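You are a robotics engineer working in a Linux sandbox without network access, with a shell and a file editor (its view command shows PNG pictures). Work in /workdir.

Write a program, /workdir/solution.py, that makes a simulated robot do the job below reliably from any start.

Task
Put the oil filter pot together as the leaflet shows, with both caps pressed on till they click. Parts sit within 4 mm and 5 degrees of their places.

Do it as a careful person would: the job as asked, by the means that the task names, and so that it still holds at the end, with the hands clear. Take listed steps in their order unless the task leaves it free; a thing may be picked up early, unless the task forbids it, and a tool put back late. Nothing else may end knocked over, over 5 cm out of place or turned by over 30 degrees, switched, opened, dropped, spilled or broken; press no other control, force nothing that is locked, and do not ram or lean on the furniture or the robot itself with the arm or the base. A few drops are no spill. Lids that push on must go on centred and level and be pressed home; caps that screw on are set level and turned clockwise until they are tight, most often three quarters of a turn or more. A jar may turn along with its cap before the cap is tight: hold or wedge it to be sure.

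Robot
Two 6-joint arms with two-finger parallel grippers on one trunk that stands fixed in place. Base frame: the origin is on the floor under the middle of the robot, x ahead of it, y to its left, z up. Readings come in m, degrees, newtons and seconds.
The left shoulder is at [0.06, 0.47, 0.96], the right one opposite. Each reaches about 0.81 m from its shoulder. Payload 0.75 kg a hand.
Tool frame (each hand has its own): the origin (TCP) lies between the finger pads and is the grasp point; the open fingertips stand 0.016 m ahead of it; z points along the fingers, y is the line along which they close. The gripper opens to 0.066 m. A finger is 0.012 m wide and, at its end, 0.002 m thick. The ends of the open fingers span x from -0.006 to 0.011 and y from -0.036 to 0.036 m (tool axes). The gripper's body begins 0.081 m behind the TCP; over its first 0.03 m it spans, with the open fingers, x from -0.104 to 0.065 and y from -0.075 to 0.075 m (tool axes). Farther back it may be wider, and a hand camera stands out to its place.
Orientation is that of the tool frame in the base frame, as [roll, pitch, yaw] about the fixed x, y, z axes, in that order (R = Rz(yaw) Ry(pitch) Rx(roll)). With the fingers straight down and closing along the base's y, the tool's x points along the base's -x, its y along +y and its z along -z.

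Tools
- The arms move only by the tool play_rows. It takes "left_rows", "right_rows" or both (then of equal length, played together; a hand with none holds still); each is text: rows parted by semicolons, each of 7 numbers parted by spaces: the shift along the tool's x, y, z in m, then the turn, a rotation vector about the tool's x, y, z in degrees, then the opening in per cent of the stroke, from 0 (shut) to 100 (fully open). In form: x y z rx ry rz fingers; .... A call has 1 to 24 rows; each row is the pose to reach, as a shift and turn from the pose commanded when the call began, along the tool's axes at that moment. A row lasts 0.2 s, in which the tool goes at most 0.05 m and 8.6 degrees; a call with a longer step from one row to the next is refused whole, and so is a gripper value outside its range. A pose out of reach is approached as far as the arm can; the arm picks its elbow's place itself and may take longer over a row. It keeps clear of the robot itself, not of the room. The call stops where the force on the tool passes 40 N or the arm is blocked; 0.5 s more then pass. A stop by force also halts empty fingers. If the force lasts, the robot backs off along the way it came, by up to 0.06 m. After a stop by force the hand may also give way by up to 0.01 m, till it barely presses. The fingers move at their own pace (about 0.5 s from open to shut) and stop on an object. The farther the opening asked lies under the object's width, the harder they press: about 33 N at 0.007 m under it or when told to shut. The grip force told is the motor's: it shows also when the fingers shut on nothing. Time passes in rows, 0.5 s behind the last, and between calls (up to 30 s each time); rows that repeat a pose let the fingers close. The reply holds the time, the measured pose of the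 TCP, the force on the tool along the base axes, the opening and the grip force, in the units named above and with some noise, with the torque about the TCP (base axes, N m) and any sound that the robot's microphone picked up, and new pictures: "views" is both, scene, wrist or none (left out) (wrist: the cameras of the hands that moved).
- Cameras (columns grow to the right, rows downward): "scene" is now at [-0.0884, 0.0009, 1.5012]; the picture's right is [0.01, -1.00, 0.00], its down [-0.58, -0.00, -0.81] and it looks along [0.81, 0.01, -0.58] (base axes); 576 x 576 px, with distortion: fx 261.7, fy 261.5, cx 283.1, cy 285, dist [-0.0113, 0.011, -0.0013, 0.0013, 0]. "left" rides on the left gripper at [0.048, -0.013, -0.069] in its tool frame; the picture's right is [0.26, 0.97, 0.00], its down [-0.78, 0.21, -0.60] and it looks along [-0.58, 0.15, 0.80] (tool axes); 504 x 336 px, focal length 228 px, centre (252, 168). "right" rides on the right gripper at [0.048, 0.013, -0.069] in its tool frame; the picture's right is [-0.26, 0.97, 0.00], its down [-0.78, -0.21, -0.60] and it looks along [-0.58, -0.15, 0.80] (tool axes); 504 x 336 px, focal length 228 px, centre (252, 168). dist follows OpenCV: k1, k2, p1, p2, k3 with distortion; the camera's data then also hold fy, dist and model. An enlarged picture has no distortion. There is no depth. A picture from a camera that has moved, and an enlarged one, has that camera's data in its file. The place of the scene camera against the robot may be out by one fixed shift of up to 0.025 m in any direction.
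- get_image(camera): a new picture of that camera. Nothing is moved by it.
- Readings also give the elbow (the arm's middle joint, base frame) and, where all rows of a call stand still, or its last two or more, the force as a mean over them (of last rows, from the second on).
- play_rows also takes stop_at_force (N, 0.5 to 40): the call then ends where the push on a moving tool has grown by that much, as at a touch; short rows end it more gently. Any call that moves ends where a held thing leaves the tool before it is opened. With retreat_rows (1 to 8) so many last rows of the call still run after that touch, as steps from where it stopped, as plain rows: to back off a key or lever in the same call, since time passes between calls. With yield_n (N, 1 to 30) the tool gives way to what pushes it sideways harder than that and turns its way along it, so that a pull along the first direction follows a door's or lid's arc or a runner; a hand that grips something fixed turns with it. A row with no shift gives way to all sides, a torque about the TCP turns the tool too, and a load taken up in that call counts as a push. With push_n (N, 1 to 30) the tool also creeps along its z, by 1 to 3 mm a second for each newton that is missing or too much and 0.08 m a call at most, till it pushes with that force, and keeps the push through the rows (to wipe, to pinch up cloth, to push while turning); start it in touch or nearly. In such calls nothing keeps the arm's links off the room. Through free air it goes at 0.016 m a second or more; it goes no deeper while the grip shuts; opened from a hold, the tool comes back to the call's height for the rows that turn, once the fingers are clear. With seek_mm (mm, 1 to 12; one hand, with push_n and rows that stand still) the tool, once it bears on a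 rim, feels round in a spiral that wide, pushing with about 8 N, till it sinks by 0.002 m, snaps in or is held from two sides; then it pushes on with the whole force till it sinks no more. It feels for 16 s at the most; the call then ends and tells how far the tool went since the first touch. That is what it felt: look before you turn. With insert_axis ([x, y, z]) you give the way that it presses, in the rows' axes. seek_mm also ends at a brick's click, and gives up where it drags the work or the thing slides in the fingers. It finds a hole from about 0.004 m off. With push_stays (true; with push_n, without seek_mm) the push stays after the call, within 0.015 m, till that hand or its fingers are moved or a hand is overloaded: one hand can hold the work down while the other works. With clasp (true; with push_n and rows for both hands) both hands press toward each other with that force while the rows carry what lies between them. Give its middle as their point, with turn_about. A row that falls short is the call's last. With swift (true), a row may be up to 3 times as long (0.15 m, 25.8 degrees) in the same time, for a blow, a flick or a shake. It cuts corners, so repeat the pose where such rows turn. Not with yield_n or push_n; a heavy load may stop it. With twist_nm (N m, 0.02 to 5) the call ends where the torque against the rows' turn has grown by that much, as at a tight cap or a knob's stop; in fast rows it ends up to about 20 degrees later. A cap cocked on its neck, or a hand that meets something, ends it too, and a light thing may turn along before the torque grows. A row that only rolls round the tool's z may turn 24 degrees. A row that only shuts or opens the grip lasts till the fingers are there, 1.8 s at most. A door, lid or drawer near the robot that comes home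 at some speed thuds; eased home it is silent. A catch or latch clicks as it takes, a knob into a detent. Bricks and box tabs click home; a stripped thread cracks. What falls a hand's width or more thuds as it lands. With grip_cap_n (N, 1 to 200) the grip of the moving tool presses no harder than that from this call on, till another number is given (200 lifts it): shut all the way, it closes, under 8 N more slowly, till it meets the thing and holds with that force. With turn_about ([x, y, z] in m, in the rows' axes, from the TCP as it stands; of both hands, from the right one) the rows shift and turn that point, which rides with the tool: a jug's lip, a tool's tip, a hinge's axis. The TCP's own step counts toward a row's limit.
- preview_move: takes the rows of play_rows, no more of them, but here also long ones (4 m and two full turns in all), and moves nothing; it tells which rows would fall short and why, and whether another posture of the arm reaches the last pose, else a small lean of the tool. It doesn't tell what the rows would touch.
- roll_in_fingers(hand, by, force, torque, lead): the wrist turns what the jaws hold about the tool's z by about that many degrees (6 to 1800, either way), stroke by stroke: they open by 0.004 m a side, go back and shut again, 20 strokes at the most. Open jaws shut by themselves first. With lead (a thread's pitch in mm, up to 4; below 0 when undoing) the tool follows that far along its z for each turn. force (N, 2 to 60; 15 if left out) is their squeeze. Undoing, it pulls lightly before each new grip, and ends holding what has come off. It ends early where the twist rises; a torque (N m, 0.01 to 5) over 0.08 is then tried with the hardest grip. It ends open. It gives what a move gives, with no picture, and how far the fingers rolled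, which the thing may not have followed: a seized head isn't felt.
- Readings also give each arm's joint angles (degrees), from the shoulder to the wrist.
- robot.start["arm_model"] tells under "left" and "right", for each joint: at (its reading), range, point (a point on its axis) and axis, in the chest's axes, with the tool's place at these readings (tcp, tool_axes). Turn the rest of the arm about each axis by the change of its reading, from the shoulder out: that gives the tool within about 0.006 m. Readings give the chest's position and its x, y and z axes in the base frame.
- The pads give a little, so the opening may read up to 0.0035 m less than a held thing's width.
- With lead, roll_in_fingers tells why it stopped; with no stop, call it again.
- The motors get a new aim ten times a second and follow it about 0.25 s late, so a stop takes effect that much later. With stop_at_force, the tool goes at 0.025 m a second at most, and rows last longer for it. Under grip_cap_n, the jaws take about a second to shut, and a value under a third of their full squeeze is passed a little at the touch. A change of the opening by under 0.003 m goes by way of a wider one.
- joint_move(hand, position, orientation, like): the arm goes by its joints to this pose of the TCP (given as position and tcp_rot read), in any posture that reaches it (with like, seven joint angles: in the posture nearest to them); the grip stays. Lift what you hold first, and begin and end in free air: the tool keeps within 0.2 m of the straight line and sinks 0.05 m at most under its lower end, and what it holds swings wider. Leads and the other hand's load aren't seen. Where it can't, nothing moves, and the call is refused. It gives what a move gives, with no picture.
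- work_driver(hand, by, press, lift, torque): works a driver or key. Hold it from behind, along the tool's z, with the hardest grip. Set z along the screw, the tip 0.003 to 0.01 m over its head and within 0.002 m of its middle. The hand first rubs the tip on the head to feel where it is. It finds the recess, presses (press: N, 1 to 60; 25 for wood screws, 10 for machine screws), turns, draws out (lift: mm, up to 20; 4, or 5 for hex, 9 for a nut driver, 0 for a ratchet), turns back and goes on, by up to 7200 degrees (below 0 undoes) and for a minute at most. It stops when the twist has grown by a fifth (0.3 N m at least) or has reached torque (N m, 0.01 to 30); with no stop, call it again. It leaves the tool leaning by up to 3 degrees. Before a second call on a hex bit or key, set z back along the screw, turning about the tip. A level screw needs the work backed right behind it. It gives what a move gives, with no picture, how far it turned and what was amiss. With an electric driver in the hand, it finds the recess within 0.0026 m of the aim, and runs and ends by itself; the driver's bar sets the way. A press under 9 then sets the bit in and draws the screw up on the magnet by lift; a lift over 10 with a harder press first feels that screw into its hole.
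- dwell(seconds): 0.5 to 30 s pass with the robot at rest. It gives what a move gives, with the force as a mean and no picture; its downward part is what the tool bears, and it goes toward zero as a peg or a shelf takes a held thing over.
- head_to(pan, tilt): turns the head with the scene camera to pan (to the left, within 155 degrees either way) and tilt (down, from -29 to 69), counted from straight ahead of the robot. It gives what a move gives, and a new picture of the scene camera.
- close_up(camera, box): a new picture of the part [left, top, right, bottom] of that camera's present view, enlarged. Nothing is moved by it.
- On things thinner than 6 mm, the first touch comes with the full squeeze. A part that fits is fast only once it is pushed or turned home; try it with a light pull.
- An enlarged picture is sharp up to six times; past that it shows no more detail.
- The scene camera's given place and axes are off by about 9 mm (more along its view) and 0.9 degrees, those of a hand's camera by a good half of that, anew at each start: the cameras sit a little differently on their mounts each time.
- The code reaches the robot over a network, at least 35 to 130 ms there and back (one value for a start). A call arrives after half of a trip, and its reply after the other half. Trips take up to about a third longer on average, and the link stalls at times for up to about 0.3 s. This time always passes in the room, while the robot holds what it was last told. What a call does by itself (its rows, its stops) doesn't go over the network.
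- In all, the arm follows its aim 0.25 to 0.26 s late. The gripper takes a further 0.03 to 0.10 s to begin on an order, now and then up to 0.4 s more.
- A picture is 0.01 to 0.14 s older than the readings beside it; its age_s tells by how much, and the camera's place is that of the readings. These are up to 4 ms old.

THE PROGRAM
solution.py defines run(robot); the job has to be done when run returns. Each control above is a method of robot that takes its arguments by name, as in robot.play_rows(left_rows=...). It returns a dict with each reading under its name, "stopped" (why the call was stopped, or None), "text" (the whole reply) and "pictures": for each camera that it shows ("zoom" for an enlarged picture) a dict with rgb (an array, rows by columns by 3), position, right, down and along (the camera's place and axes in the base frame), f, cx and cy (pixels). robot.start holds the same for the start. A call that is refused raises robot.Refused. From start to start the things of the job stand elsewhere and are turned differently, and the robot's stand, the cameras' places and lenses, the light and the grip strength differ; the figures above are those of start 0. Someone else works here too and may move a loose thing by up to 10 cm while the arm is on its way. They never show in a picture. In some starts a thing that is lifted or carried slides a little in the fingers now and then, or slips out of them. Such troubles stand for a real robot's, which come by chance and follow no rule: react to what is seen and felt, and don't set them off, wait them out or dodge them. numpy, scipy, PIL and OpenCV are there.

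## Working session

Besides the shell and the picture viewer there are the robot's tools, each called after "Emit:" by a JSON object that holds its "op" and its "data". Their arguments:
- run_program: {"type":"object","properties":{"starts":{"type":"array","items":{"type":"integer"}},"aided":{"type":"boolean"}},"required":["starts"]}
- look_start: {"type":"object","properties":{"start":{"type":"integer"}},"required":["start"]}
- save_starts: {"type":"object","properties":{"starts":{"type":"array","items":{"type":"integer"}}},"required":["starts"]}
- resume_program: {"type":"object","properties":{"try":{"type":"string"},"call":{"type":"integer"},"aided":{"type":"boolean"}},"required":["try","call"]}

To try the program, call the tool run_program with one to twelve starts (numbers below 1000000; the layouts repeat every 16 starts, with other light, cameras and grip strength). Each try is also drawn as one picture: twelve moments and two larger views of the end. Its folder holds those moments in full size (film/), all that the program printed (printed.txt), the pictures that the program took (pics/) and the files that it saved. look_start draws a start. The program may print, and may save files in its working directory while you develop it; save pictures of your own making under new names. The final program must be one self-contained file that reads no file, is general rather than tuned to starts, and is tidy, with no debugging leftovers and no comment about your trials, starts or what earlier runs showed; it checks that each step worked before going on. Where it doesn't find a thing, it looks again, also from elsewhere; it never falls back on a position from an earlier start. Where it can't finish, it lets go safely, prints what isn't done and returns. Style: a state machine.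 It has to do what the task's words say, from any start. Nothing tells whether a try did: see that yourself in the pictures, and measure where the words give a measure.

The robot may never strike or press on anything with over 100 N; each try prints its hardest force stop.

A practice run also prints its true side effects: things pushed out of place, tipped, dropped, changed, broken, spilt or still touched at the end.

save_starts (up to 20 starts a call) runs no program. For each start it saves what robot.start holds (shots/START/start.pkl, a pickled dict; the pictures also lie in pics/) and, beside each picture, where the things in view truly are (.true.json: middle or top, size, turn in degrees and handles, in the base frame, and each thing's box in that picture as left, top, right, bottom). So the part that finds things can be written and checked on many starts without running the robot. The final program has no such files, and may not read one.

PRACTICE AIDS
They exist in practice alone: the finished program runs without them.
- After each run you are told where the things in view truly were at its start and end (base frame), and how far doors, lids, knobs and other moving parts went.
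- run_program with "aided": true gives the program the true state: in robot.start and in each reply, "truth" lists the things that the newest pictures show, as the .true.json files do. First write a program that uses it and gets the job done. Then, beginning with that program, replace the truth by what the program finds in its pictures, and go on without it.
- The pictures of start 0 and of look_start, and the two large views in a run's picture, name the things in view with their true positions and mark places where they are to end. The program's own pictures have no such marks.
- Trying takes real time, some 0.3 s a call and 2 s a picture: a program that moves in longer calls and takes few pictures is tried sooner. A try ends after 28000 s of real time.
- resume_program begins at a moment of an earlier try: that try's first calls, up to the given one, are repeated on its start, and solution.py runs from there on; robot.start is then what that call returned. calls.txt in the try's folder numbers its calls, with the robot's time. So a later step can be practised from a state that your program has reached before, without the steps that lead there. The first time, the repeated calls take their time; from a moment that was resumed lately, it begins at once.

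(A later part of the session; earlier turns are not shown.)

View /tmp/a.png

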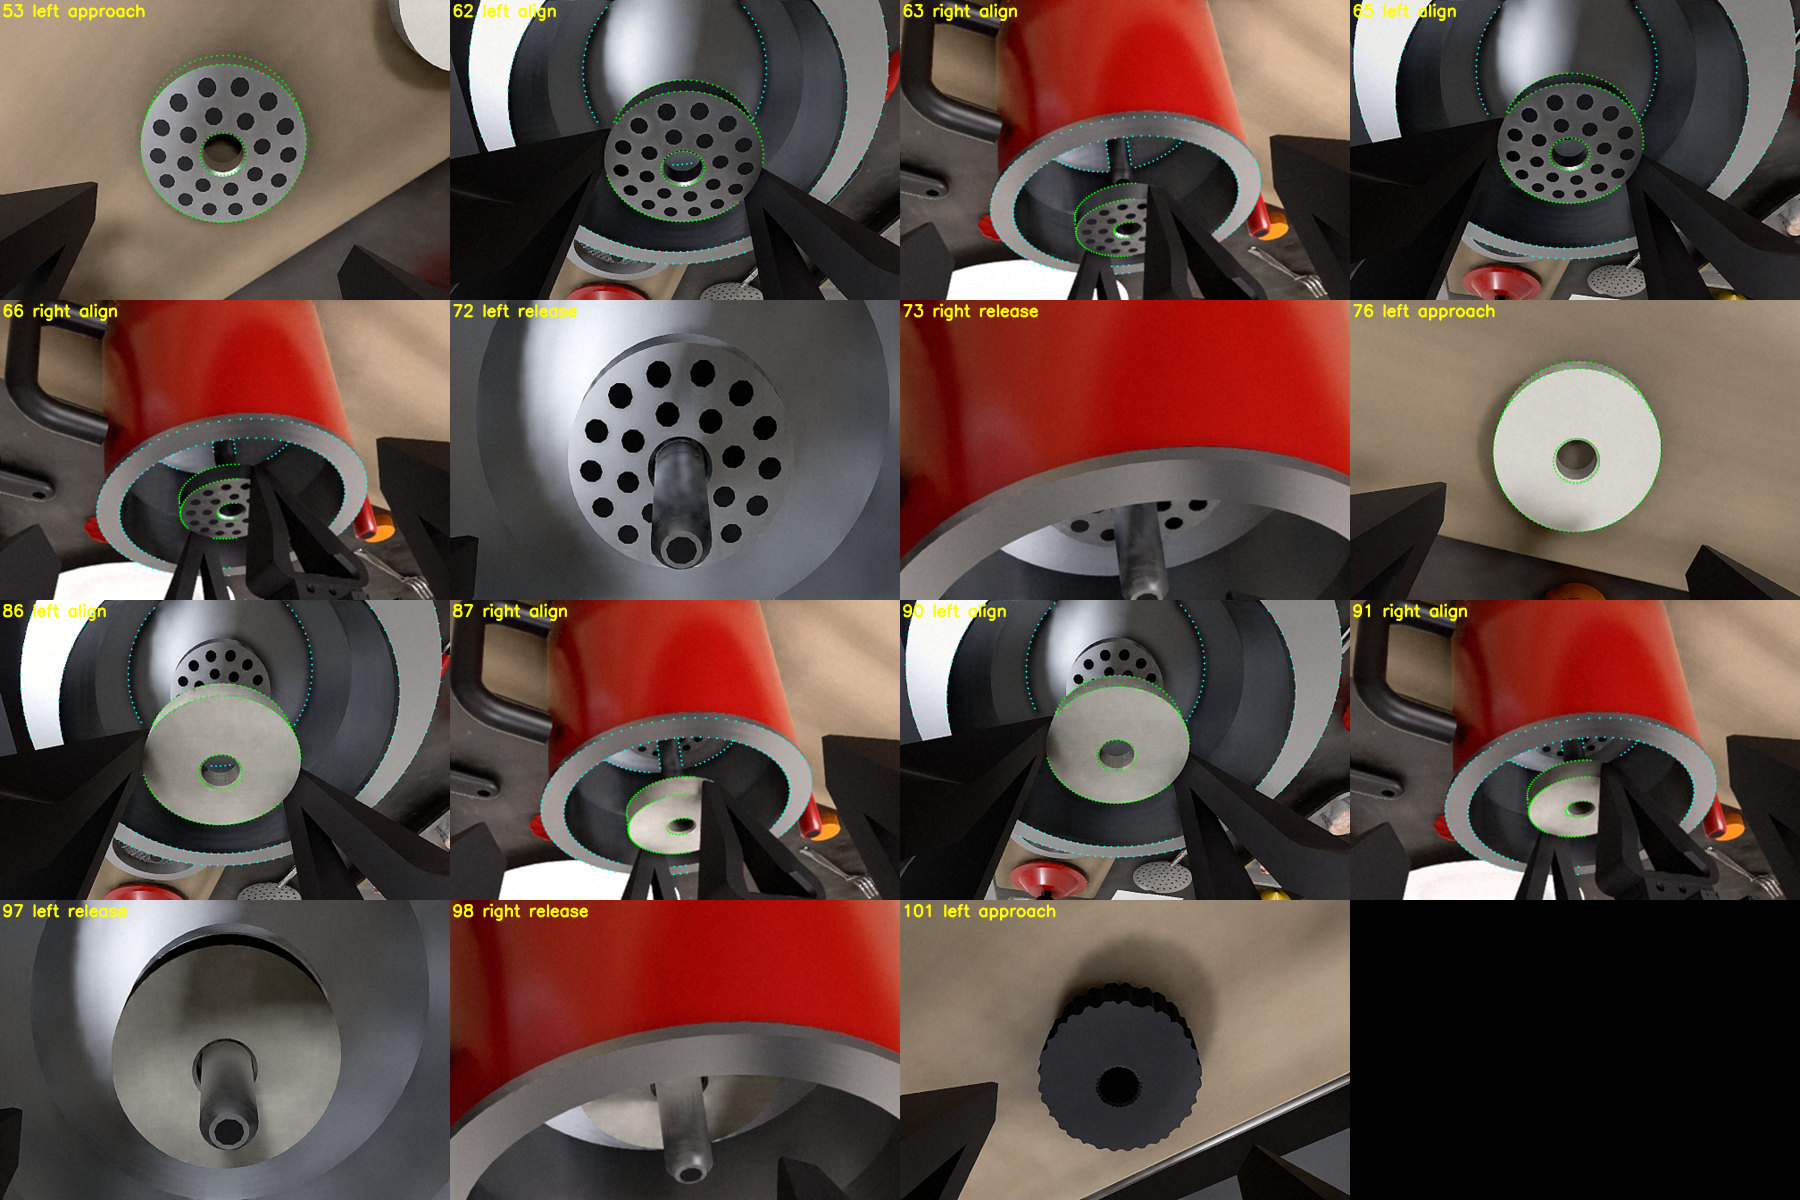

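```bash
cd /workdir && wc -l src/*.py dev/*.py && cat src/10_geometry.py src/20_shapes.py
```

```text
   138 src/10_geometry.py
   183 src/20_shapes.py
   180 src/30_vision.py
   157 src/40_arm.py
    55 src/45_hand.py
   172 src/50_finding.py
   193 src/55_scene.py
    95 src/60_routes.py
   170 src/70_plans.py
   235 src/80_job.py
    90 dev/base.py
    54 dev/cover.py
    59 dev/devrun.py
    25 dev/e1.py
    12 dev/e2.py
    15 dev/e3.py
    58 dev/e4.py
    34 dev/e5.py
    17 dev/e6.py
    12 dev/f1.py
    16 dev/f2.py
     8 dev/f3.py
    41 dev/f4.py
    13 dev/fg.py
    34 dev/fg2.py
    11 dev/g1.py
    46 dev/g2.py
    21 dev/g3.py
    32 dev/g4.py
    21 dev/geo.py
    21 dev/geo2.py
    39 dev/geo3.py
    23 dev/lib.py
    17 dev/m1.py
    16 dev/m2.py
    16 dev/m3.py
    12 dev/m4.py
    12 dev/m5.py
    17 dev/m6.py
    15 dev/off.py
    15 dev/p1.py
     3 dev/s1.py
    45 dev/s2.py
    29 dev/s3.py
     9 dev/s4.py
    12 dev/s5.py
    13 dev/sk.py
    19 dev/top.py
    44 dev/vis0.py
  2574 total
from dataclasses import dataclass
from functools import lru_cache
from itertools import product

import cv2
import numpy as np
from scipy.optimize import least_squares
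from scipy.spatial.transform import Rotation

MM = 0.001
UP = np.array([0.0, 0.0, 1.0])
COUNTER_Z, BOARD_Z = 0.914, 0.926


# ---------------------------------------------------------------- geometry

def unit(v):
    return v / np.linalg.norm(v, axis=-1, keepdims=True)


def turn(vector):
    """Rotation matrix of a rotation vector in degrees."""
    return Rotation.from_rotvec(np.array(vector, float), degrees=True).as_matrix()


def turn_vector(matrix):
    return Rotation.from_matrix(matrix).as_rotvec(degrees=True)


def about_z(angle):
    c, s = np.cos(np.radians(angle)), np.sin(np.radians(angle))
    return np.array([[c, -s, 0], [s, c, 0], [0, 0, 1]])


def about_y(angle):
    c, s = np.cos(np.radians(angle)), np.sin(np.radians(angle))
    return np.array([[c, 0, s], [0, 1, 0], [-s, 0, c]])


def turn_onto(a, b):
    """The smallest rotation that takes direction a to direction b."""
    axis = np.cross(a, b)
    sine = np.linalg.norm(axis)
    return turn(axis / sine * np.degrees(np.arctan2(sine, a @ b))) if sine > 1e-9 else np.eye(3)


def angle_between(a, b):
    return np.degrees(np.arctan2(np.linalg.norm(np.cross(a, b)), a @ b))


def bearing(v):
    return np.degrees(np.arctan2(v[1], v[0]))


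def heading(angle):
    return about_z(angle)[:, 0]


def wrap(angle):
    return (angle + 180) % 360 - 180


def frame(position=(0, 0, 0), rotation=None):
    pose = np.eye(4)
    pose[:3, 3] = position
    if rotation is not None:
        pose[:3, :3] = rotation
    return pose


def inverse(pose):
    return frame(-pose[:3, :3].T @ pose[:3, 3], pose[:3, :3].T)


def apply(pose, points):
    return np.asarray(points) @ pose[:3, :3].T + pose[:3, 3]


def apply_each(poses, points):
    return points @ poses[:, :3, :3].transpose(0, 2, 1) + poses[:, None, :3, 3]


def shifted(poses, shift):
    poses = np.array(poses)
    poses[..., :3, 3] += shift
    return poses


def raised(pose, height):
    return shifted(pose, UP * height)


def blend(a, b, share):
    """The pose that lies the given share of the way from a to b."""
    rotation = turn(share * turn_vector(b[:3, :3] @ a[:3, :3].T)) @ a[:3, :3]
    return frame(a[:3, 3] + share * (b[:3, 3] - a[:3, 3]), rotation)


def separation(a, b):
    """Distance and angle between two poses."""
    return np.linalg.norm(a[:3, 3] - b[:3, 3]), np.linalg.norm(turn_vector(a[:3, :3] @ b[:3, :3].T))


def span(limit, step):
    count = int(round(limit / step))
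    return np.arange(-count, count + 1) * step


def lattice(*axes):
    return np.stack(np.meshgrid(*axes, indexing='ij'), -1).reshape(-1, len(axes))


def sample_line(a, b, count):
    """Points along a line, with its direction at each."""
    a, b = np.asarray(a, float), np.asarray(b, float)
    return a + (np.arange(count)[:, None] + 0.5) / count * (b - a), np.tile(unit(b - a), (count, 1))


def join(pieces):
    return tuple(np.concatenate(column) for column in zip(*pieces))


def circle(radius, height, count):
    angles = np.linspace(0, 2 * np.pi, count, endpoint=False)
    return np.column_stack([radius * np.cos(angles), radius * np.sin(angles), np.full(count, height)])


def box_distance(points, box):
    """At least how far points lie outside a box, which is given by its bounds along each axis."""
    return np.maximum.reduce([np.abs(points[..., k] - (a + b) / 2) - (b - a) / 2 for k, (a, b) in enumerate(box)])


def level_distance(a, b):
    return np.linalg.norm(a[:2, 3] - b[:2, 3])


def tilt_of(pose):
    return angle_between(pose[:3, 2], UP)


# ---------------------------------------------------------------- shapes of the parts and of the hands

class Body:
    """A solid that lies within a ball round its middle. Points are given in its own frame."""

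    middle, ball = np.zeros(3), 0.0

    def distance(self, points):
        raise NotImplementedError

    def blocks(self, points, eyes, slack, step=1.2 * MM):
        """Which points the body hides from an eye, or each from its own."""
        lengths = np.linalg.norm(eyes - points, axis=1)
        rays, to_middle = (eyes - points) / lengths[:, None], self.middle - points
        nearest = (to_middle * rays).sum(1)
        near = ((to_middle ** 2).sum(1) - nearest ** 2 < self.ball ** 2) & (nearest > -self.ball)
        steps = np.clip(nearest[near, None] + span(self.ball, step), 0, lengths[near, None])
        blocked = np.zeros(len(points), bool)
        blocked[near] = (self.distance(points[near, None] + steps[..., None] * rays[near, None]) < slack).any(1)
        return blocked


class Shape(Body):
    """A turned body, given in mm from the middle of its foot.

    profile is its section as (radius, height), rims are its circular edges, walls its upright cylinder faces as
    (radius, bottom, top), and tubes what sticks out of it in its x-z plane as (from, to, radius).
    """

    CELL, BORDER = 0.5 * MM, 0.06

    def __init__(self, profile, rims, walls=(), tubes=()):
        profile = np.array(profile) * MM
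        self.radius, self.height = profile.max(0)
        self.foot_radius = profile[profile[:, 1] == 0, 0].max()
        self.rims = np.array(rims) * MM
        self.tubes = [(np.array(a) * MM, np.array(b) * MM, r * MM) for a, b, r in tubes]
        self.sides = [(UP * low * MM, UP * high * MM, r * MM) for r, low, high in walls] + self.tubes
        self.extent = max([self.radius] + [np.hypot(*b[:2]) + r for _, b, r in self.tubes])
        self.middle, self.ball = UP * self.height / 2, np.hypot(self.extent, self.height / 2)
        self.skin = np.vstack([circle(r, z, int(r / 0.002) + 6) for r, z in profile if r > 0.7 * self.radius]
                              + [sample_line(a, b, 6)[0] for a, b, _ in self.tubes])
        cells = (np.array([self.height + 2 * self.BORDER, self.radius + self.BORDER]) / self.CELL).astype(int)
        solid = np.zeros(cells, np.uint8)
        cv2.fillPoly(solid, [np.rint((profile + [0, self.BORDER]) / self.CELL).astype(np.int32)], 1)
        outside, inside = (cv2.distanceTransform(m, cv2.DIST_L2, 5) for m in (1 - solid, solid))
        self.depths = (outside - np.maximum(inside - 1, 0)) * self.CELL

    def distance(self, points):
        """Signed distance from the surface, true up to BORDER."""
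        rows, columns = self.depths.shape
        row = np.clip(np.rint((points[..., 2] + self.BORDER) / self.CELL), 0, rows - 1).astype(int)
        column = np.clip(np.rint(np.hypot(points[..., 0], points[..., 1]) / self.CELL), 0, columns - 1).astype(int)
        distance = self.depths[row, column]
        if self.tubes:
            near = (np.abs(points[..., 1]) < self.BORDER) & (np.abs(points[..., 0]) < self.extent + self.BORDER)
            x, y, z = points[near].T
            for (x0, _, z0), (x1, _, z1), radius in self.tubes:
                share = np.clip(((x - x0) * (x1 - x0) + (z - z0) * (z1 - z0)) / ((x1 - x0) ** 2 + (z1 - z0) ** 2), 0, 1)
                away = np.sqrt((x - x0 - share * (x1 - x0)) ** 2 + y * y + (z - z0 - share * (z1 - z0)) ** 2)
                distance[near] = np.minimum(distance[near], away - radius)
        return distance

    def edges(self, eye, spacing):
        """Points on the rims and on the outlines of the round faces as seen from an eye, with their directions."""
        pieces = []
        for radius, height in self.rims:
            angles = np.linspace(0, 2 * np.pi, int(np.clip(2 * np.pi * radius / spacing, 12, 100)), endpoint=False)
            c, s = np.cos(angles), np.sin(angles)
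            pieces.append((np.column_stack([radius * c, radius * s, height + 0 * c]), np.column_stack([-s, c, 0 * c])))
        points, tangents = join(pieces + side_lines(self.sides, eye, spacing))
        free = ~self.blocks(points, eye, -0.4 * MM)
        return points[free], tangents[free]


def side_lines(cylinders, eye, spacing):
    """Points and directions along the straight outlines of cylinders, as seen from an eye."""
    pieces = [(np.zeros((0, 3)), np.zeros((0, 3)))]
    for a, b, radius in cylinders:
        axis = unit(b - a)
        toward = eye - a - (eye - a) @ axis * axis
        cosine = radius / np.linalg.norm(toward)
        count = int(min(np.linalg.norm(np.cross(b - a, unit(eye - a))) / spacing, 15))
        for side in (1, -1) if cosine < 0.9 and count else ():
            out = radius * (cosine * unit(toward) + side * np.sqrt(1 - cosine ** 2) * np.cross(axis, unit(toward)))
            pieces.append(sample_line(a + out, b + out, count))
    return pieces


def ring(height, radius=27.0):
    return Shape([(7.5, 0), (27, 0), (27, height), (7.5, height)], [(radius, height), (radius, 0), (7.5, height)],
                 [(radius, 0, height)])


def cap(radius, height):
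    return Shape([(0, 0), (radius, 0), (radius, height), (0, height)], [(radius, height - 0.5), (radius, 0.5)],
                 [(radius, 0, height)])


SPOUT_OUT, SPOUT_TOP = 105, 116
POT_BODY = ([(0, 0), (62, 0), (65.5, 3), (65.5, 124.5), (62.2, 124.5), (62.2, 3), (0, 3)],
            [(62.2, 124.5), (66, 124), (65, 2.5)], [(65.5, 6, 118)])
SHAPES = {
    'pot': Shape(*POT_BODY, [((66, 0, 22), (SPOUT_OUT, 0, 55), 7), ((SPOUT_OUT, 0, 55), (SPOUT_OUT, 0, SPOUT_TOP - 6), 7),
                             ((-66, 0, 30), (-104, 0, 35), 6.6), ((-108.5, 0, 40), (-108.5, 0, 93), 6.6),
                             ((-66, 0, 101), (-102, 0, 101), 6.6)]),
    'bowl': Shape([(0, 0), (53, 0), (60.5, 34), (60.5, 69), (69, 69), (69, 72), (58.1, 72), (58.1, 34), (51, 4), (6, 4),
                   (6, 46), (4, 52.3), (0, 52.3)], [(69, 72), (58.1, 72), (51, 4), (4, 52.3)], [(6, 8, 42)]),
    'support disc': ring(9),
    'felt ring': ring(10),
    'cartridge': ring(18, 26.5),
    'clamp cap': cap(17, 14),
    'strainer': Shape([(0, 0), (53, 0), (56.5, 13.5), (69, 13.5), (69, 16.5), (53.8, 16.5), (51, 2), (6.7, 2), (6.7, 30),
                       (0, 30)], [(69, 16.5), (53.8, 16.5), (10.9, 2)], [(6.7, 5, 27)]),
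    'lid': Shape([(0, 0), (52, 0), (52, 7.1), (69, 7.1), (69, 10.2), (53.8, 10.2), (32.7, 28.5), (8, 28.5), (8, 38),
                  (14.7, 38), (14.7, 51), (0, 51)], [(69, 10.2), (53.8, 10.2), (14.3, 49.5)], [(14.7, 39, 49)]),
    'spout cap': cap(11.5, 18),
    'spout': Shape([(0, 0), (7, 0), (7, SPOUT_TOP - 6), (5.4, SPOUT_TOP), (0, SPOUT_TOP)], [(5.4, SPOUT_TOP)],
                   [(7, 62, SPOUT_TOP - 8)]),
}
# The shapes without what depends on their turn.
BODIES = {**SHAPES, 'pot': Shape(*POT_BODY)}

# A finger's sections in the tool frame: z, least and most x, and how far its two faces lie outside the opening.
FINGER = np.array([(16, -2, 8, 0, 2.5), (-20, -14, 15.5, 3, 16), (-36, -19, 19, 4, 24), (-46, -25, 27, 6, 27),
                   (-56, -28, 26, 7, 27), (-81, -20, 12, 8, 28)]) * MM
# The boxes of the hand's body: rail, camera, housing and wrist.
HAND_BOXES = np.array([[(-30, 35), (-75, 75), (-112, -81)], [(36, 65), (-27, 27), (-88, -58)],
                       [(-104, -45), (-25, 25), (-145, -81)], [(-40, 40), (-40, 40), (-230, -112)]]) * MM
PINCH_X, TIP_Z = 2.8 * MM, 16 * MM


class HandShape(Body):
    """A hand with its fingers some way apart. skin holds points on its surface, and padding their margins."""

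    middle, ball = np.array([0, 0, -0.1]), 0.145

    def __init__(self, gap):
        self.gap = gap
        depths = np.arange(TIP_Z, FINGER[-1, 0], -0.005)
        x0, x1, t0, t1 = self.section(depths)
        fingers = np.vstack([np.column_stack([x, side * (gap / 2 + t), depths]) for side in (1, -1)
                             for x, t in ((x0, t0), (x0, t1), (x1, t0), (x1, t1), ((x0 + x1) / 2, t1))])
        grids = [lattice(*[np.linspace(a, b, int((b - a) / 0.018) + 2) for a, b in box]) for box in HAND_BOXES]
        body = np.vstack([grid[box_distance(grid, box) > -1e-6] for grid, box in zip(grids, HAND_BOXES)])
        self.skin, self.padding = np.vstack([fingers, body]), np.r_[np.zeros(len(fingers)), np.full(len(body), 4 * MM)]

    @staticmethod
    def section(depths):
        return [np.interp(-depths, -FINGER[:, 0], column) for column in FINGER.T[1:]]

    def distance(self, points):
        x, out, z = points[..., 0], np.abs(points[..., 1]) - self.gap / 2, points[..., 2]
        x0, x1, t0, t1 = self.section(z)
        fingers = np.maximum.reduce([x0 - x, x - x1, t0 - out, out - t1, z - TIP_Z, FINGER[-1, 0] - z])
        return np.minimum.reduce([fingers] + [box_distance(points, box) for box in HAND_BOXES])


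@lru_cache(maxsize=None)
def hand_shape(millimetres):
    return HandShape(millimetres * MM)


def finger_pieces(gap):
    """The fingers as convex bodies, each given by its corners."""
    pieces = []
    for side in (1, -1):
        sections = [lattice((x0, x1), side * (gap / 2 + np.array([t0, t1])), [z]) for z, x0, x1, t0, t1 in FINGER]
        pieces += [np.vstack(pair) for pair in zip(sections, sections[1:])]
    return pieces


def finger_outline(gap):
    """The straight edges by which the hand's camera sees the fingertips."""
    pieces = []
    for side in (1, -1):
        near, far, inner, corner, outer = np.array(
            [(7.7, 0, 16), (-2, 0, 16), (-14.8, 3.6, -20), (7.7, 2.3, 16), (15.3, 17.6, -20)]) * MM + [0, gap / 2, 0]
        flip = np.array([1, side, 1])
        pieces += [sample_line(a * flip, b * flip, n) for a, b, n in ((near, far, 8), (far, inner, 20), (corner, outer, 20))]
    return join(pieces)
```

```bash
cd /workdir && cat src/30_vision.py src/40_arm.py src/45_hand.py
```

```text
# ---------------------------------------------------------------- pictures

def camera_pose(picture):
    u, _, vt = np.linalg.svd(np.column_stack([picture['right'], picture['down'], picture['along']]))
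    return frame(picture['position'], u @ vt)


class Lens:
    """A pinhole camera at some pose, with a mask of what its own fingers hide."""

    def __init__(self, focal, centre, size, pose):
        self.focal, self.centre, self.size, self.pose = focal, np.array(centre), np.array(size), pose
        self.hidden = np.zeros(self.size[::-1], np.uint8)

    @property
    def eye(self):
        return self.pose[:3, 3]

    def local(self, points):
        return (points - self.eye) @ self.pose[:3, :3]

    def project(self, points):
        p = self.local(points)
        return self.centre + self.focal * p[..., :2] / np.maximum(p[..., 2:], 1e-3)

    def pixel_size(self, point):
        return max(self.local(point)[2], 0.03) / self.focal

    def frames(self, pixels, border=3):
        return ((pixels > border) & (pixels < self.size - 1 - border)).all(-1)

    def index(self, pixels):
        pixels = np.clip(np.rint(pixels), 0, self.size - 1).astype(np.int32)
        return pixels[..., 1], pixels[..., 0]

    def shows(self, pixels):
        return self.frames(pixels) & (self.hidden[self.index(pixels)] == 0)

    def hide(self, corners, margin=3):
        """Mask the convex body with these corners."""
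        corners = corners[self.local(corners)[:, 2] > 0.004]
        if len(corners) > 2:
            hull = cv2.convexHull(np.clip(self.project(corners), -20000, 20000).astype(np.int32))
            cv2.fillConvexPoly(self.hidden, hull, 1)
            cv2.polylines(self.hidden, [hull], True, 1, 2 * margin + 1)


class View(Lens):
    """A hand's picture, with its colour gradients."""

    BINS = 12

    def __init__(self, picture, pose, hand, joints):
        self.rgb, self.hand, self.joints = picture['rgb'], hand, joints
        super().__init__(picture['f'], (picture['cx'] - 0.5, picture['cy'] - 0.5), self.rgb.shape[1::-1], pose)
        tone = cv2.GaussianBlur(np.sqrt(self.rgb.astype(np.float32) / 255 + 0.02), (0, 0), 1.1)
        self.gx = cv2.Sobel(tone, cv2.CV_32F, 1, 0, scale=1 / 8)
        self.gy = cv2.Sobel(tone, cv2.CV_32F, 0, 1, scale=1 / 8)
        self.grain = max(0.002, float(np.percentile(np.sqrt((self.gx ** 2 + self.gy ** 2).sum(2))[::3, ::3], 35)))
        self.bystanders = []
        self._maps = {}

    @property
    def tool(self):
        return self.pose @ inverse(self.hand.mount)

    def normals(self, points, tangents):
        pixels = self.project(points)
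        along = unit(self.project(points + 1e-4 * tangents) - pixels + 1e-12)
        return pixels, np.stack([along[..., 1], -along[..., 0]], -1)

    def colours(self, points):
        pixels = self.project(points)
        return self.rgb[self.index(pixels[self.shows(pixels)])].astype(float)

    def strength(self, slope):
        """How surely a gradient of this size is an edge, from 0 to 1."""
        excess = np.maximum(slope - 2 * self.grain, 0)
        return excess / (excess + 2 * self.grain)

    def edge_maps(self, slack):
        """For each direction, a map of the edges that lie within some pixels."""
        if slack not in self._maps:
            xx, yy, xy = (self.gx ** 2).sum(2), (self.gy ** 2).sum(2), (self.gx * self.gy).sum(2)
            direction, slope = 0.5 * np.arctan2(2 * xy, xx - yy), np.sqrt(xx + yy)
            u, v = np.meshgrid(*(np.arange(n, dtype=np.float32) for n in self.size))
            du, dv = np.cos(direction), np.sin(direction)
            crest = np.ones(slope.shape, bool)
            for side in (1, -1):
                crest &= slope >= cv2.remap(slope, u + side * du, v + side * dv, cv2.INTER_LINEAR)
            sure = self.strength(slope) * crest * (self.hidden == 0)
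            sure[:2] = sure[-2:] = sure[:, :2] = sure[:, -2:] = 0
            maps = []
            for k in range(self.BINS):
                agree = np.clip((np.cos(2 * (direction - k * np.pi / self.BINS)) - 0.7) / 0.2, 0, 1)
                near = cv2.dilate((sure * agree).astype(np.float32), np.ones((2 * slack + 1,) * 2, np.uint8))
                near = cv2.GaussianBlur(near, (0, 0), 0.4 + 0.4 * slack)
                maps.append(near - 0.7 * cv2.blur(near, (8 * slack + 9,) * 2))
            self._maps[slack] = np.stack(maps)
        return self._maps[slack]

    def edge_scores(self, points, tangents, shifts, slack):
        """How well an outline lies on edges after each of the shifts."""
        maps = self.edge_maps(slack)
        normals = self.normals(points + shifts.mean(0), tangents)[1]
        bins = np.rint(np.arctan2(normals[:, 1], normals[:, 0]) / np.pi * self.BINS).astype(int) % self.BINS
        offsets = (bins * maps[0].size).astype(np.int32)
        points, scores = self.local(points).astype(np.float32), []
        for chunk in np.array_split((shifts @ self.pose[:3, :3]).astype(np.float32), len(shifts) // 500 + 1):
            scale = np.float32(self.focal) / np.maximum(points[:, 2] + chunk[:, 2:], np.float32(1e-3))
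            u, v = (np.clip((points[:, k] + chunk[:, k, None]) * scale + np.float32(self.centre[k] + 0.5),
                            0, float(self.size[k] - 1)).astype(np.int32) for k in (0, 1))
            scores.append(maps.take(offsets + v * int(self.size[0]) + u).mean(1))
        return np.concatenate(scores)

    def nearest_edges(self, pixels, normals, reach):
        """Offset along each normal to the likeliest edge, and how sure that edge is."""
        steps = span(reach, 0.5)
        grid = (pixels[:, None] + steps[:, None] * normals[:, None]).astype(np.float32)
        gx, gy = (cv2.remap(g, grid[..., 0], grid[..., 1], cv2.INTER_CUBIC) for g in (self.gx, self.gy))
        nx, ny = normals[:, None, :1], normals[:, None, 1:]
        across = np.linalg.norm(gx * nx + gy * ny, axis=2)
        along = np.linalg.norm(gy * nx - gx * ny, axis=2)[:, 1:-1]
        before, middle, after = across[:, :-2], across[:, 1:-1], across[:, 2:]
        sure = self.strength(middle) * ((middle > before) & (middle >= after) & (middle > 2 * along))
        best = (np.arange(len(pixels)), (sure * np.exp(-2 * (steps[1:-1] / reach) ** 2)).argmax(1))
        bend = np.minimum(before[best] - 2 * middle[best] + after[best], -1e-9)
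        return steps[1:-1][best[1]] + np.clip(0.25 * (before[best] - after[best]) / bend, -0.25, 0.25), sure[best]


@dataclass
class Fit:
    pose: np.ndarray
    support: float = 0.0
    seen: float = 0.0
    covariance: np.ndarray = None

    @property
    def score(self):
        return self.support * np.sqrt(self.seen)


def fit_outline(view, outline, start, expected, spread, reaches):
    """Move a body until its outline lies on the picture's edges.

    outline(pose) gives the visible edge points and their directions in the body's frame, and the share of the
    whole outline that they make up. spread is how far the pose may lie from the expected one (m, degrees).
    """
    pose, stiffness = start.copy(), np.diag(1 / np.asarray(spread, float) ** 2)
    for reach in reaches:
        points, tangents, seen = outline(pose)
        if len(points) < 12:
            return Fit(pose)
        pixels, normals = view.normals(apply(pose, points), tangents @ pose[:3, :3].T)
        offsets, sure = view.nearest_edges(pixels, normals, reach)
        targets = pixels + offsets[:, None] * normals
        for _ in range(4):
            world = apply(pose, points)
            local = view.local(world)
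            errors = ((view.project(world) - targets) * normals).sum(1)
            slant = -(normals * local[:, :2]).sum(1) / local[:, 2]
            pull = (np.column_stack([normals, slant]) * view.focal / local[:, 2:]) @ view.pose[:3, :3].T
            jacobian = np.hstack([pull, np.radians(np.cross(world - pose[:3, 3], pull))])
            weights = sure / (1 + (errors / max(0.5, reach / 4)) ** 2) * min(1, 60 / len(points)) / 0.5 ** 2
            away = np.r_[pose[:3, 3] - expected[:3, 3], turn_vector(pose[:3, :3] @ expected[:3, :3].T)]
            covariance = np.linalg.inv(jacobian.T @ (weights[:, None] * jacobian) + stiffness)
            step = -covariance @ (jacobian.T @ (weights * errors) + stiffness @ away)
            pose = frame(pose[:3, 3] + step[:3], turn(step[3:]) @ pose[:3, :3])
    return Fit(pose, float(np.mean(np.minimum(1.6 * sure, 1) * np.exp(-(errors / 1.2) ** 2))), seen, covariance)


def peaks(places, scores, count, apart):
    """The best-scoring places, no two of them close together."""
    chosen, left = [], np.argsort(-scores)[:20000]
    while len(left) and len(chosen) < count:
        chosen.append(left[0])
        left = left[np.linalg.norm(places[left] - places[left[0]], axis=1) > apart]
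    return chosen


# ---------------------------------------------------------------- the arms

UPPER_ARM, FOREARM, WRIST_TO_TCP, CRANK = 0.3059, 0.3, 0.1997, 11.31
STROKE = 0.066
DEAD_BAND = np.array([0.1, 0.7, 0.35, 0.15, 0.3, 0.1])
JOINT_LIMITS = np.array([(-172, -100, CRANK + 20, -172, 5, -172), (172, 68, 170, 172, 124, 172)])


def tool_rotation(azimuth, lean):
    """Fingers down, leaning toward the azimuth, with the camera on the opposite side."""
    return about_z(azimuth) @ about_y(180 - lean)


class Arm:
    """One arm. Poses are true ones: the errors of the joint readings and of the camera's mount are allowed for.

    reply is the robot's latest one, shared by both arms.
    """

    def __init__(self, robot, side, reply):
        self.robot, self.side, self.reply = robot, side, reply
        self.sign = -1 if side == 'left' else 1
        self.shoulder = np.array([0.06, -0.47 * self.sign, 0.96])
        self.given_mount = inverse(self.reading) @ camera_pose(robot.start['pictures'][side])
        self.mount = self.given_mount
        self.errors = np.zeros(9)
        self.slack = np.zeros(6)
        self.opening = STROKE

    # -- kinematics

    def forward(self, joints):
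        """The tool's pose at these joint angles."""
        waist = about_z(self.sign * joints[0])
        elbow = self.shoulder + waist @ about_y(joints[1] + CRANK)[:, 2] * UPPER_ARM
        forearm = waist @ about_y(joints[1] + joints[2])
        tool = forearm @ about_z(self.sign * joints[3]) @ about_y(joints[4]) @ about_z(self.sign * joints[5])
        return frame(elbow + forearm[:, 2] * FOREARM + tool[:, 2] * WRIST_TO_TCP, tool)

    def solve(self, poses):
        """Joint angles for tool poses; out of reach, the elbow comes out straight."""
        x, y, z = np.moveaxis(self.wrist(poses) - self.shoulder, -1, 0)
        length = np.minimum(np.sqrt(x * x + y * y + z * z), UPPER_ARM + FOREARM - 1e-6)
        waist, line = np.arctan2(y, x), np.arctan2(np.hypot(x, y), z)
        upper, fore = (np.arccos(np.clip((a * a + length ** 2 - b * b) / (2 * a * length), -1, 1))
                       for a, b in ((UPPER_ARM, FOREARM), (FOREARM, UPPER_ARM)))
        ahead, side, up = np.moveaxis(poses[..., :3, :3], (-2, -1), (0, 1))
        ahead, side = np.cos(waist) * ahead + np.sin(waist) * side, np.cos(waist) * side - np.sin(waist) * ahead
        c, s = np.cos(line + fore), np.sin(line + fore)
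        across, along = c * ahead - s * up, s * ahead + c * up
        angles = np.stack([self.sign * waist, line - upper, upper + fore, self.sign * np.arctan2(side[2], across[2]),
                           np.arccos(np.clip(along[2], -1, 1)), self.sign * np.arctan2(along[1], -along[0])], -1)
        return np.degrees(angles) + [0, -CRANK, CRANK, 0, 0, 0]

    @staticmethod
    def wrist(poses):
        return poses[..., :3, 3] - WRIST_TO_TCP * poses[..., :3, 2]

    def elbow(self, poses):
        waist, shoulder = np.radians(self.solve(poses)[..., :2] * [self.sign, 1] + [0, CRANK]).T
        upper = np.stack([np.sin(shoulder) * np.cos(waist), np.sin(shoulder) * np.sin(waist), np.cos(shoulder)], -1)
        return self.shoulder + UPPER_ARM * upper

    def true_pose(self, joints, errors=None):
        errors = self.errors if errors is None else errors
        return shifted(self.forward(joints + errors[:6]), errors[6:])

    def joints_for(self, poses):
        """The joint readings at which the tool truly has these poses."""
        return self.solve(shifted(poses, -self.errors[6:])) - self.errors[:6]

    def leeway(self, poses):
        """How many degrees the joints stay inside their limits at these poses; none with the wrist over the shoulder."""
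        joints = self.joints_for(poses)
        stretch = joints[..., 2] + min(self.errors[2], 0) - JOINT_LIMITS[0, 2]
        out = np.linalg.norm((self.wrist(poses) - self.shoulder)[..., :2], axis=-1)
        return np.minimum.reduce([(joints - JOINT_LIMITS[0]).min(-1), (JOINT_LIMITS[1] - joints).min(-1), stretch,
                                  (out - 0.08) * 300])

    # -- readings

    @property
    def reading(self):
        angles = np.delete(self.reply[f'{self.side}_joint angles'], 2)
        return frame(self.reply[f'{self.side}_position'], self.forward(angles)[:3, :3])

    @property
    def joints(self):
        return self.solve(self.reading)

    @property
    def pose(self):
        return self.true_pose(self.joints)

    @property
    def gap(self):
        return self.reply[f'{self.side}_finger_gap']

    @property
    def force(self):
        return np.array(self.reply[f'{self.side}_ft_force'])

    # -- motion. Friction holds a joint still while its command crosses a dead band. slack tells at which side of
    # -- that band each command stands, so that a command that turns round is led across it at once.

    def play(self, steps, **options):
        """Play these poses, given from the commanded one, as rows. Tells why the call was stopped, if it was."""
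        rows = [' '.join(f'{n:.5f}' for n in (*step[:3, 3], *turn_vector(step[:3, :3]), 100 * self.opening / STROKE))
                for step in steps]
        self.reply.clear()
        self.reply.update(self.robot.play_rows(**{f'{self.side}_rows': '; '.join(rows)}, **options))
        return self.reply['stopped']

    def track(self, way, **options):
        """Lead the joints through these readings, one row each."""
        last = self.joints
        commanded = self.forward(last + DEAD_BAND * self.slack)
        for first in range(0, len(way), 24):
            base, steps = inverse(commanded), []
            for joints in way[first:first + 24]:
                moves = np.abs(joints - last) > 0.1
                self.slack, last = np.where(moves, np.sign(joints - last), self.slack), np.where(moves, joints, last)
                commanded = self.forward(joints + DEAD_BAND * self.slack)
                steps.append(base @ commanded)
            if self.play(steps, **options):
                break
        return self.reply['stopped']

    def swing(self, corners):
        """Move the joints evenly from one set of readings to the next."""
        rows, shares = [], np.linspace(0, 1, 40)
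        for a, b in zip([self.joints, *corners], corners):
            way = [self.forward(a + share * (b - a)) for share in shares]
            time = np.cumsum([0] + [max(d / 0.033, angle / 6) + 1e-6 for d, angle in map(separation, way, way[1:])])
            rows += [a + share * (b - a) for share in np.interp(np.linspace(0, time[-1], int(time[-1]) + 3), time, shares)]
        return self.track(rows[1:] + rows[-1:])

    def slide(self, goal, speed=0.06, **options):
        """Move the tool along a straight line."""
        start = self.pose
        distance, angle = separation(start, goal)
        count = int(np.ceil(max(distance / (0.2 * speed), angle / 4, 2)))
        rows = [self.joints_for(blend(start, goal, (k + 1) / count)) for k in range(count)]
        return self.track(rows + rows[-1:], **options)

    def settle(self, goal, within=1.0 * MM, tries=8):
        """Move the tool to a pose near by, and correct it till it is there."""
        for _ in range(tries):
            off = self.pose[:3, 3] - goal[:3, 3]
            if (np.linalg.norm(off * [1, 1, 0.3]) < within and separation(self.pose, goal)[1] < 1.2) or self.slide(goal):
                break

    def set_fingers(self, opening):
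        self.opening = min(opening, STROKE)
        self.play([np.eye(4)])


class Hand(Arm):
    """An arm with its camera and gripper."""

    FOCAL, PICTURE = 227.5, np.array([504, 336])

    @property
    def body(self):
        return hand_shape(round(self.gap / MM)), self.pose

    def lens(self):
        """What the camera takes in between the open fingers, in the tool frame."""
        lens = Lens(self.FOCAL, self.PICTURE / 2, self.PICTURE, self.mount)
        for piece in finger_pieces(STROKE):
            lens.hide(piece)
        return lens

    def look(self, points=None, margin=12):
        """A picture, enlarged to these points if there are any."""
        half = self.PICTURE / 2
        if points is not None:
            pixels = np.clip(self.lens().project(apply(inverse(self.pose), points)), 0, self.PICTURE)
            half = half * np.clip(((np.ptp(pixels, axis=0) / 2 + margin) / half).max(), 1 / 6, 1)
        if half[1] > 0.45 * self.PICTURE[1]:
            return self.view_of(self.robot.get_image(camera=self.side)['pictures'][self.side], self.gap)
        half = np.ceil(half[1] / 2) * np.array([3, 2])
        middle = np.rint(np.clip((pixels.min(0) + pixels.max(0)) / 2, half, self.PICTURE - half))
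        box = [int(n) for n in (*(middle - half), *(middle + half))]
        return self.view_of(self.robot.close_up(camera=self.side, box=box)['pictures']['zoom'], self.gap)

    def view_of(self, picture, gap):
        joints = self.solve(camera_pose(picture) @ inverse(self.given_mount))
        view = View(picture, self.true_pose(joints) @ self.mount, self, joints)
        for piece in finger_pieces(gap):
            view.hide(apply(view.tool, piece))
        return view

    def find_fingers(self, view, known):
        """Place the camera on the hand by where it sees the open fingertips. Tells whether it saw them."""
        points, tangents = finger_outline(STROKE)
        view.pose, view.hidden[:] = self.mount, 0
        start = np.eye(4)
        if not known:
            shifts = lattice(span(0.021, 0.0015), span(0.015, 0.0015), span(0.027, 0.0015))
            start = frame(shifts[view.edge_scores(points, tangents, shifts, 2).argmax()])

        def outline(pose):
            shown = view.shows(view.project(apply(pose, points)))
            return points[shown], tangents[shown], shown.mean()

        fit = fit_outline(view, outline, start, np.eye(4), [0.01] * 6, [5, 4, 3, 2, 2])
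        if fit.support > 0.6:
            self.mount = inverse(fit.pose) @ self.mount
        return fit.support > 0.6
```

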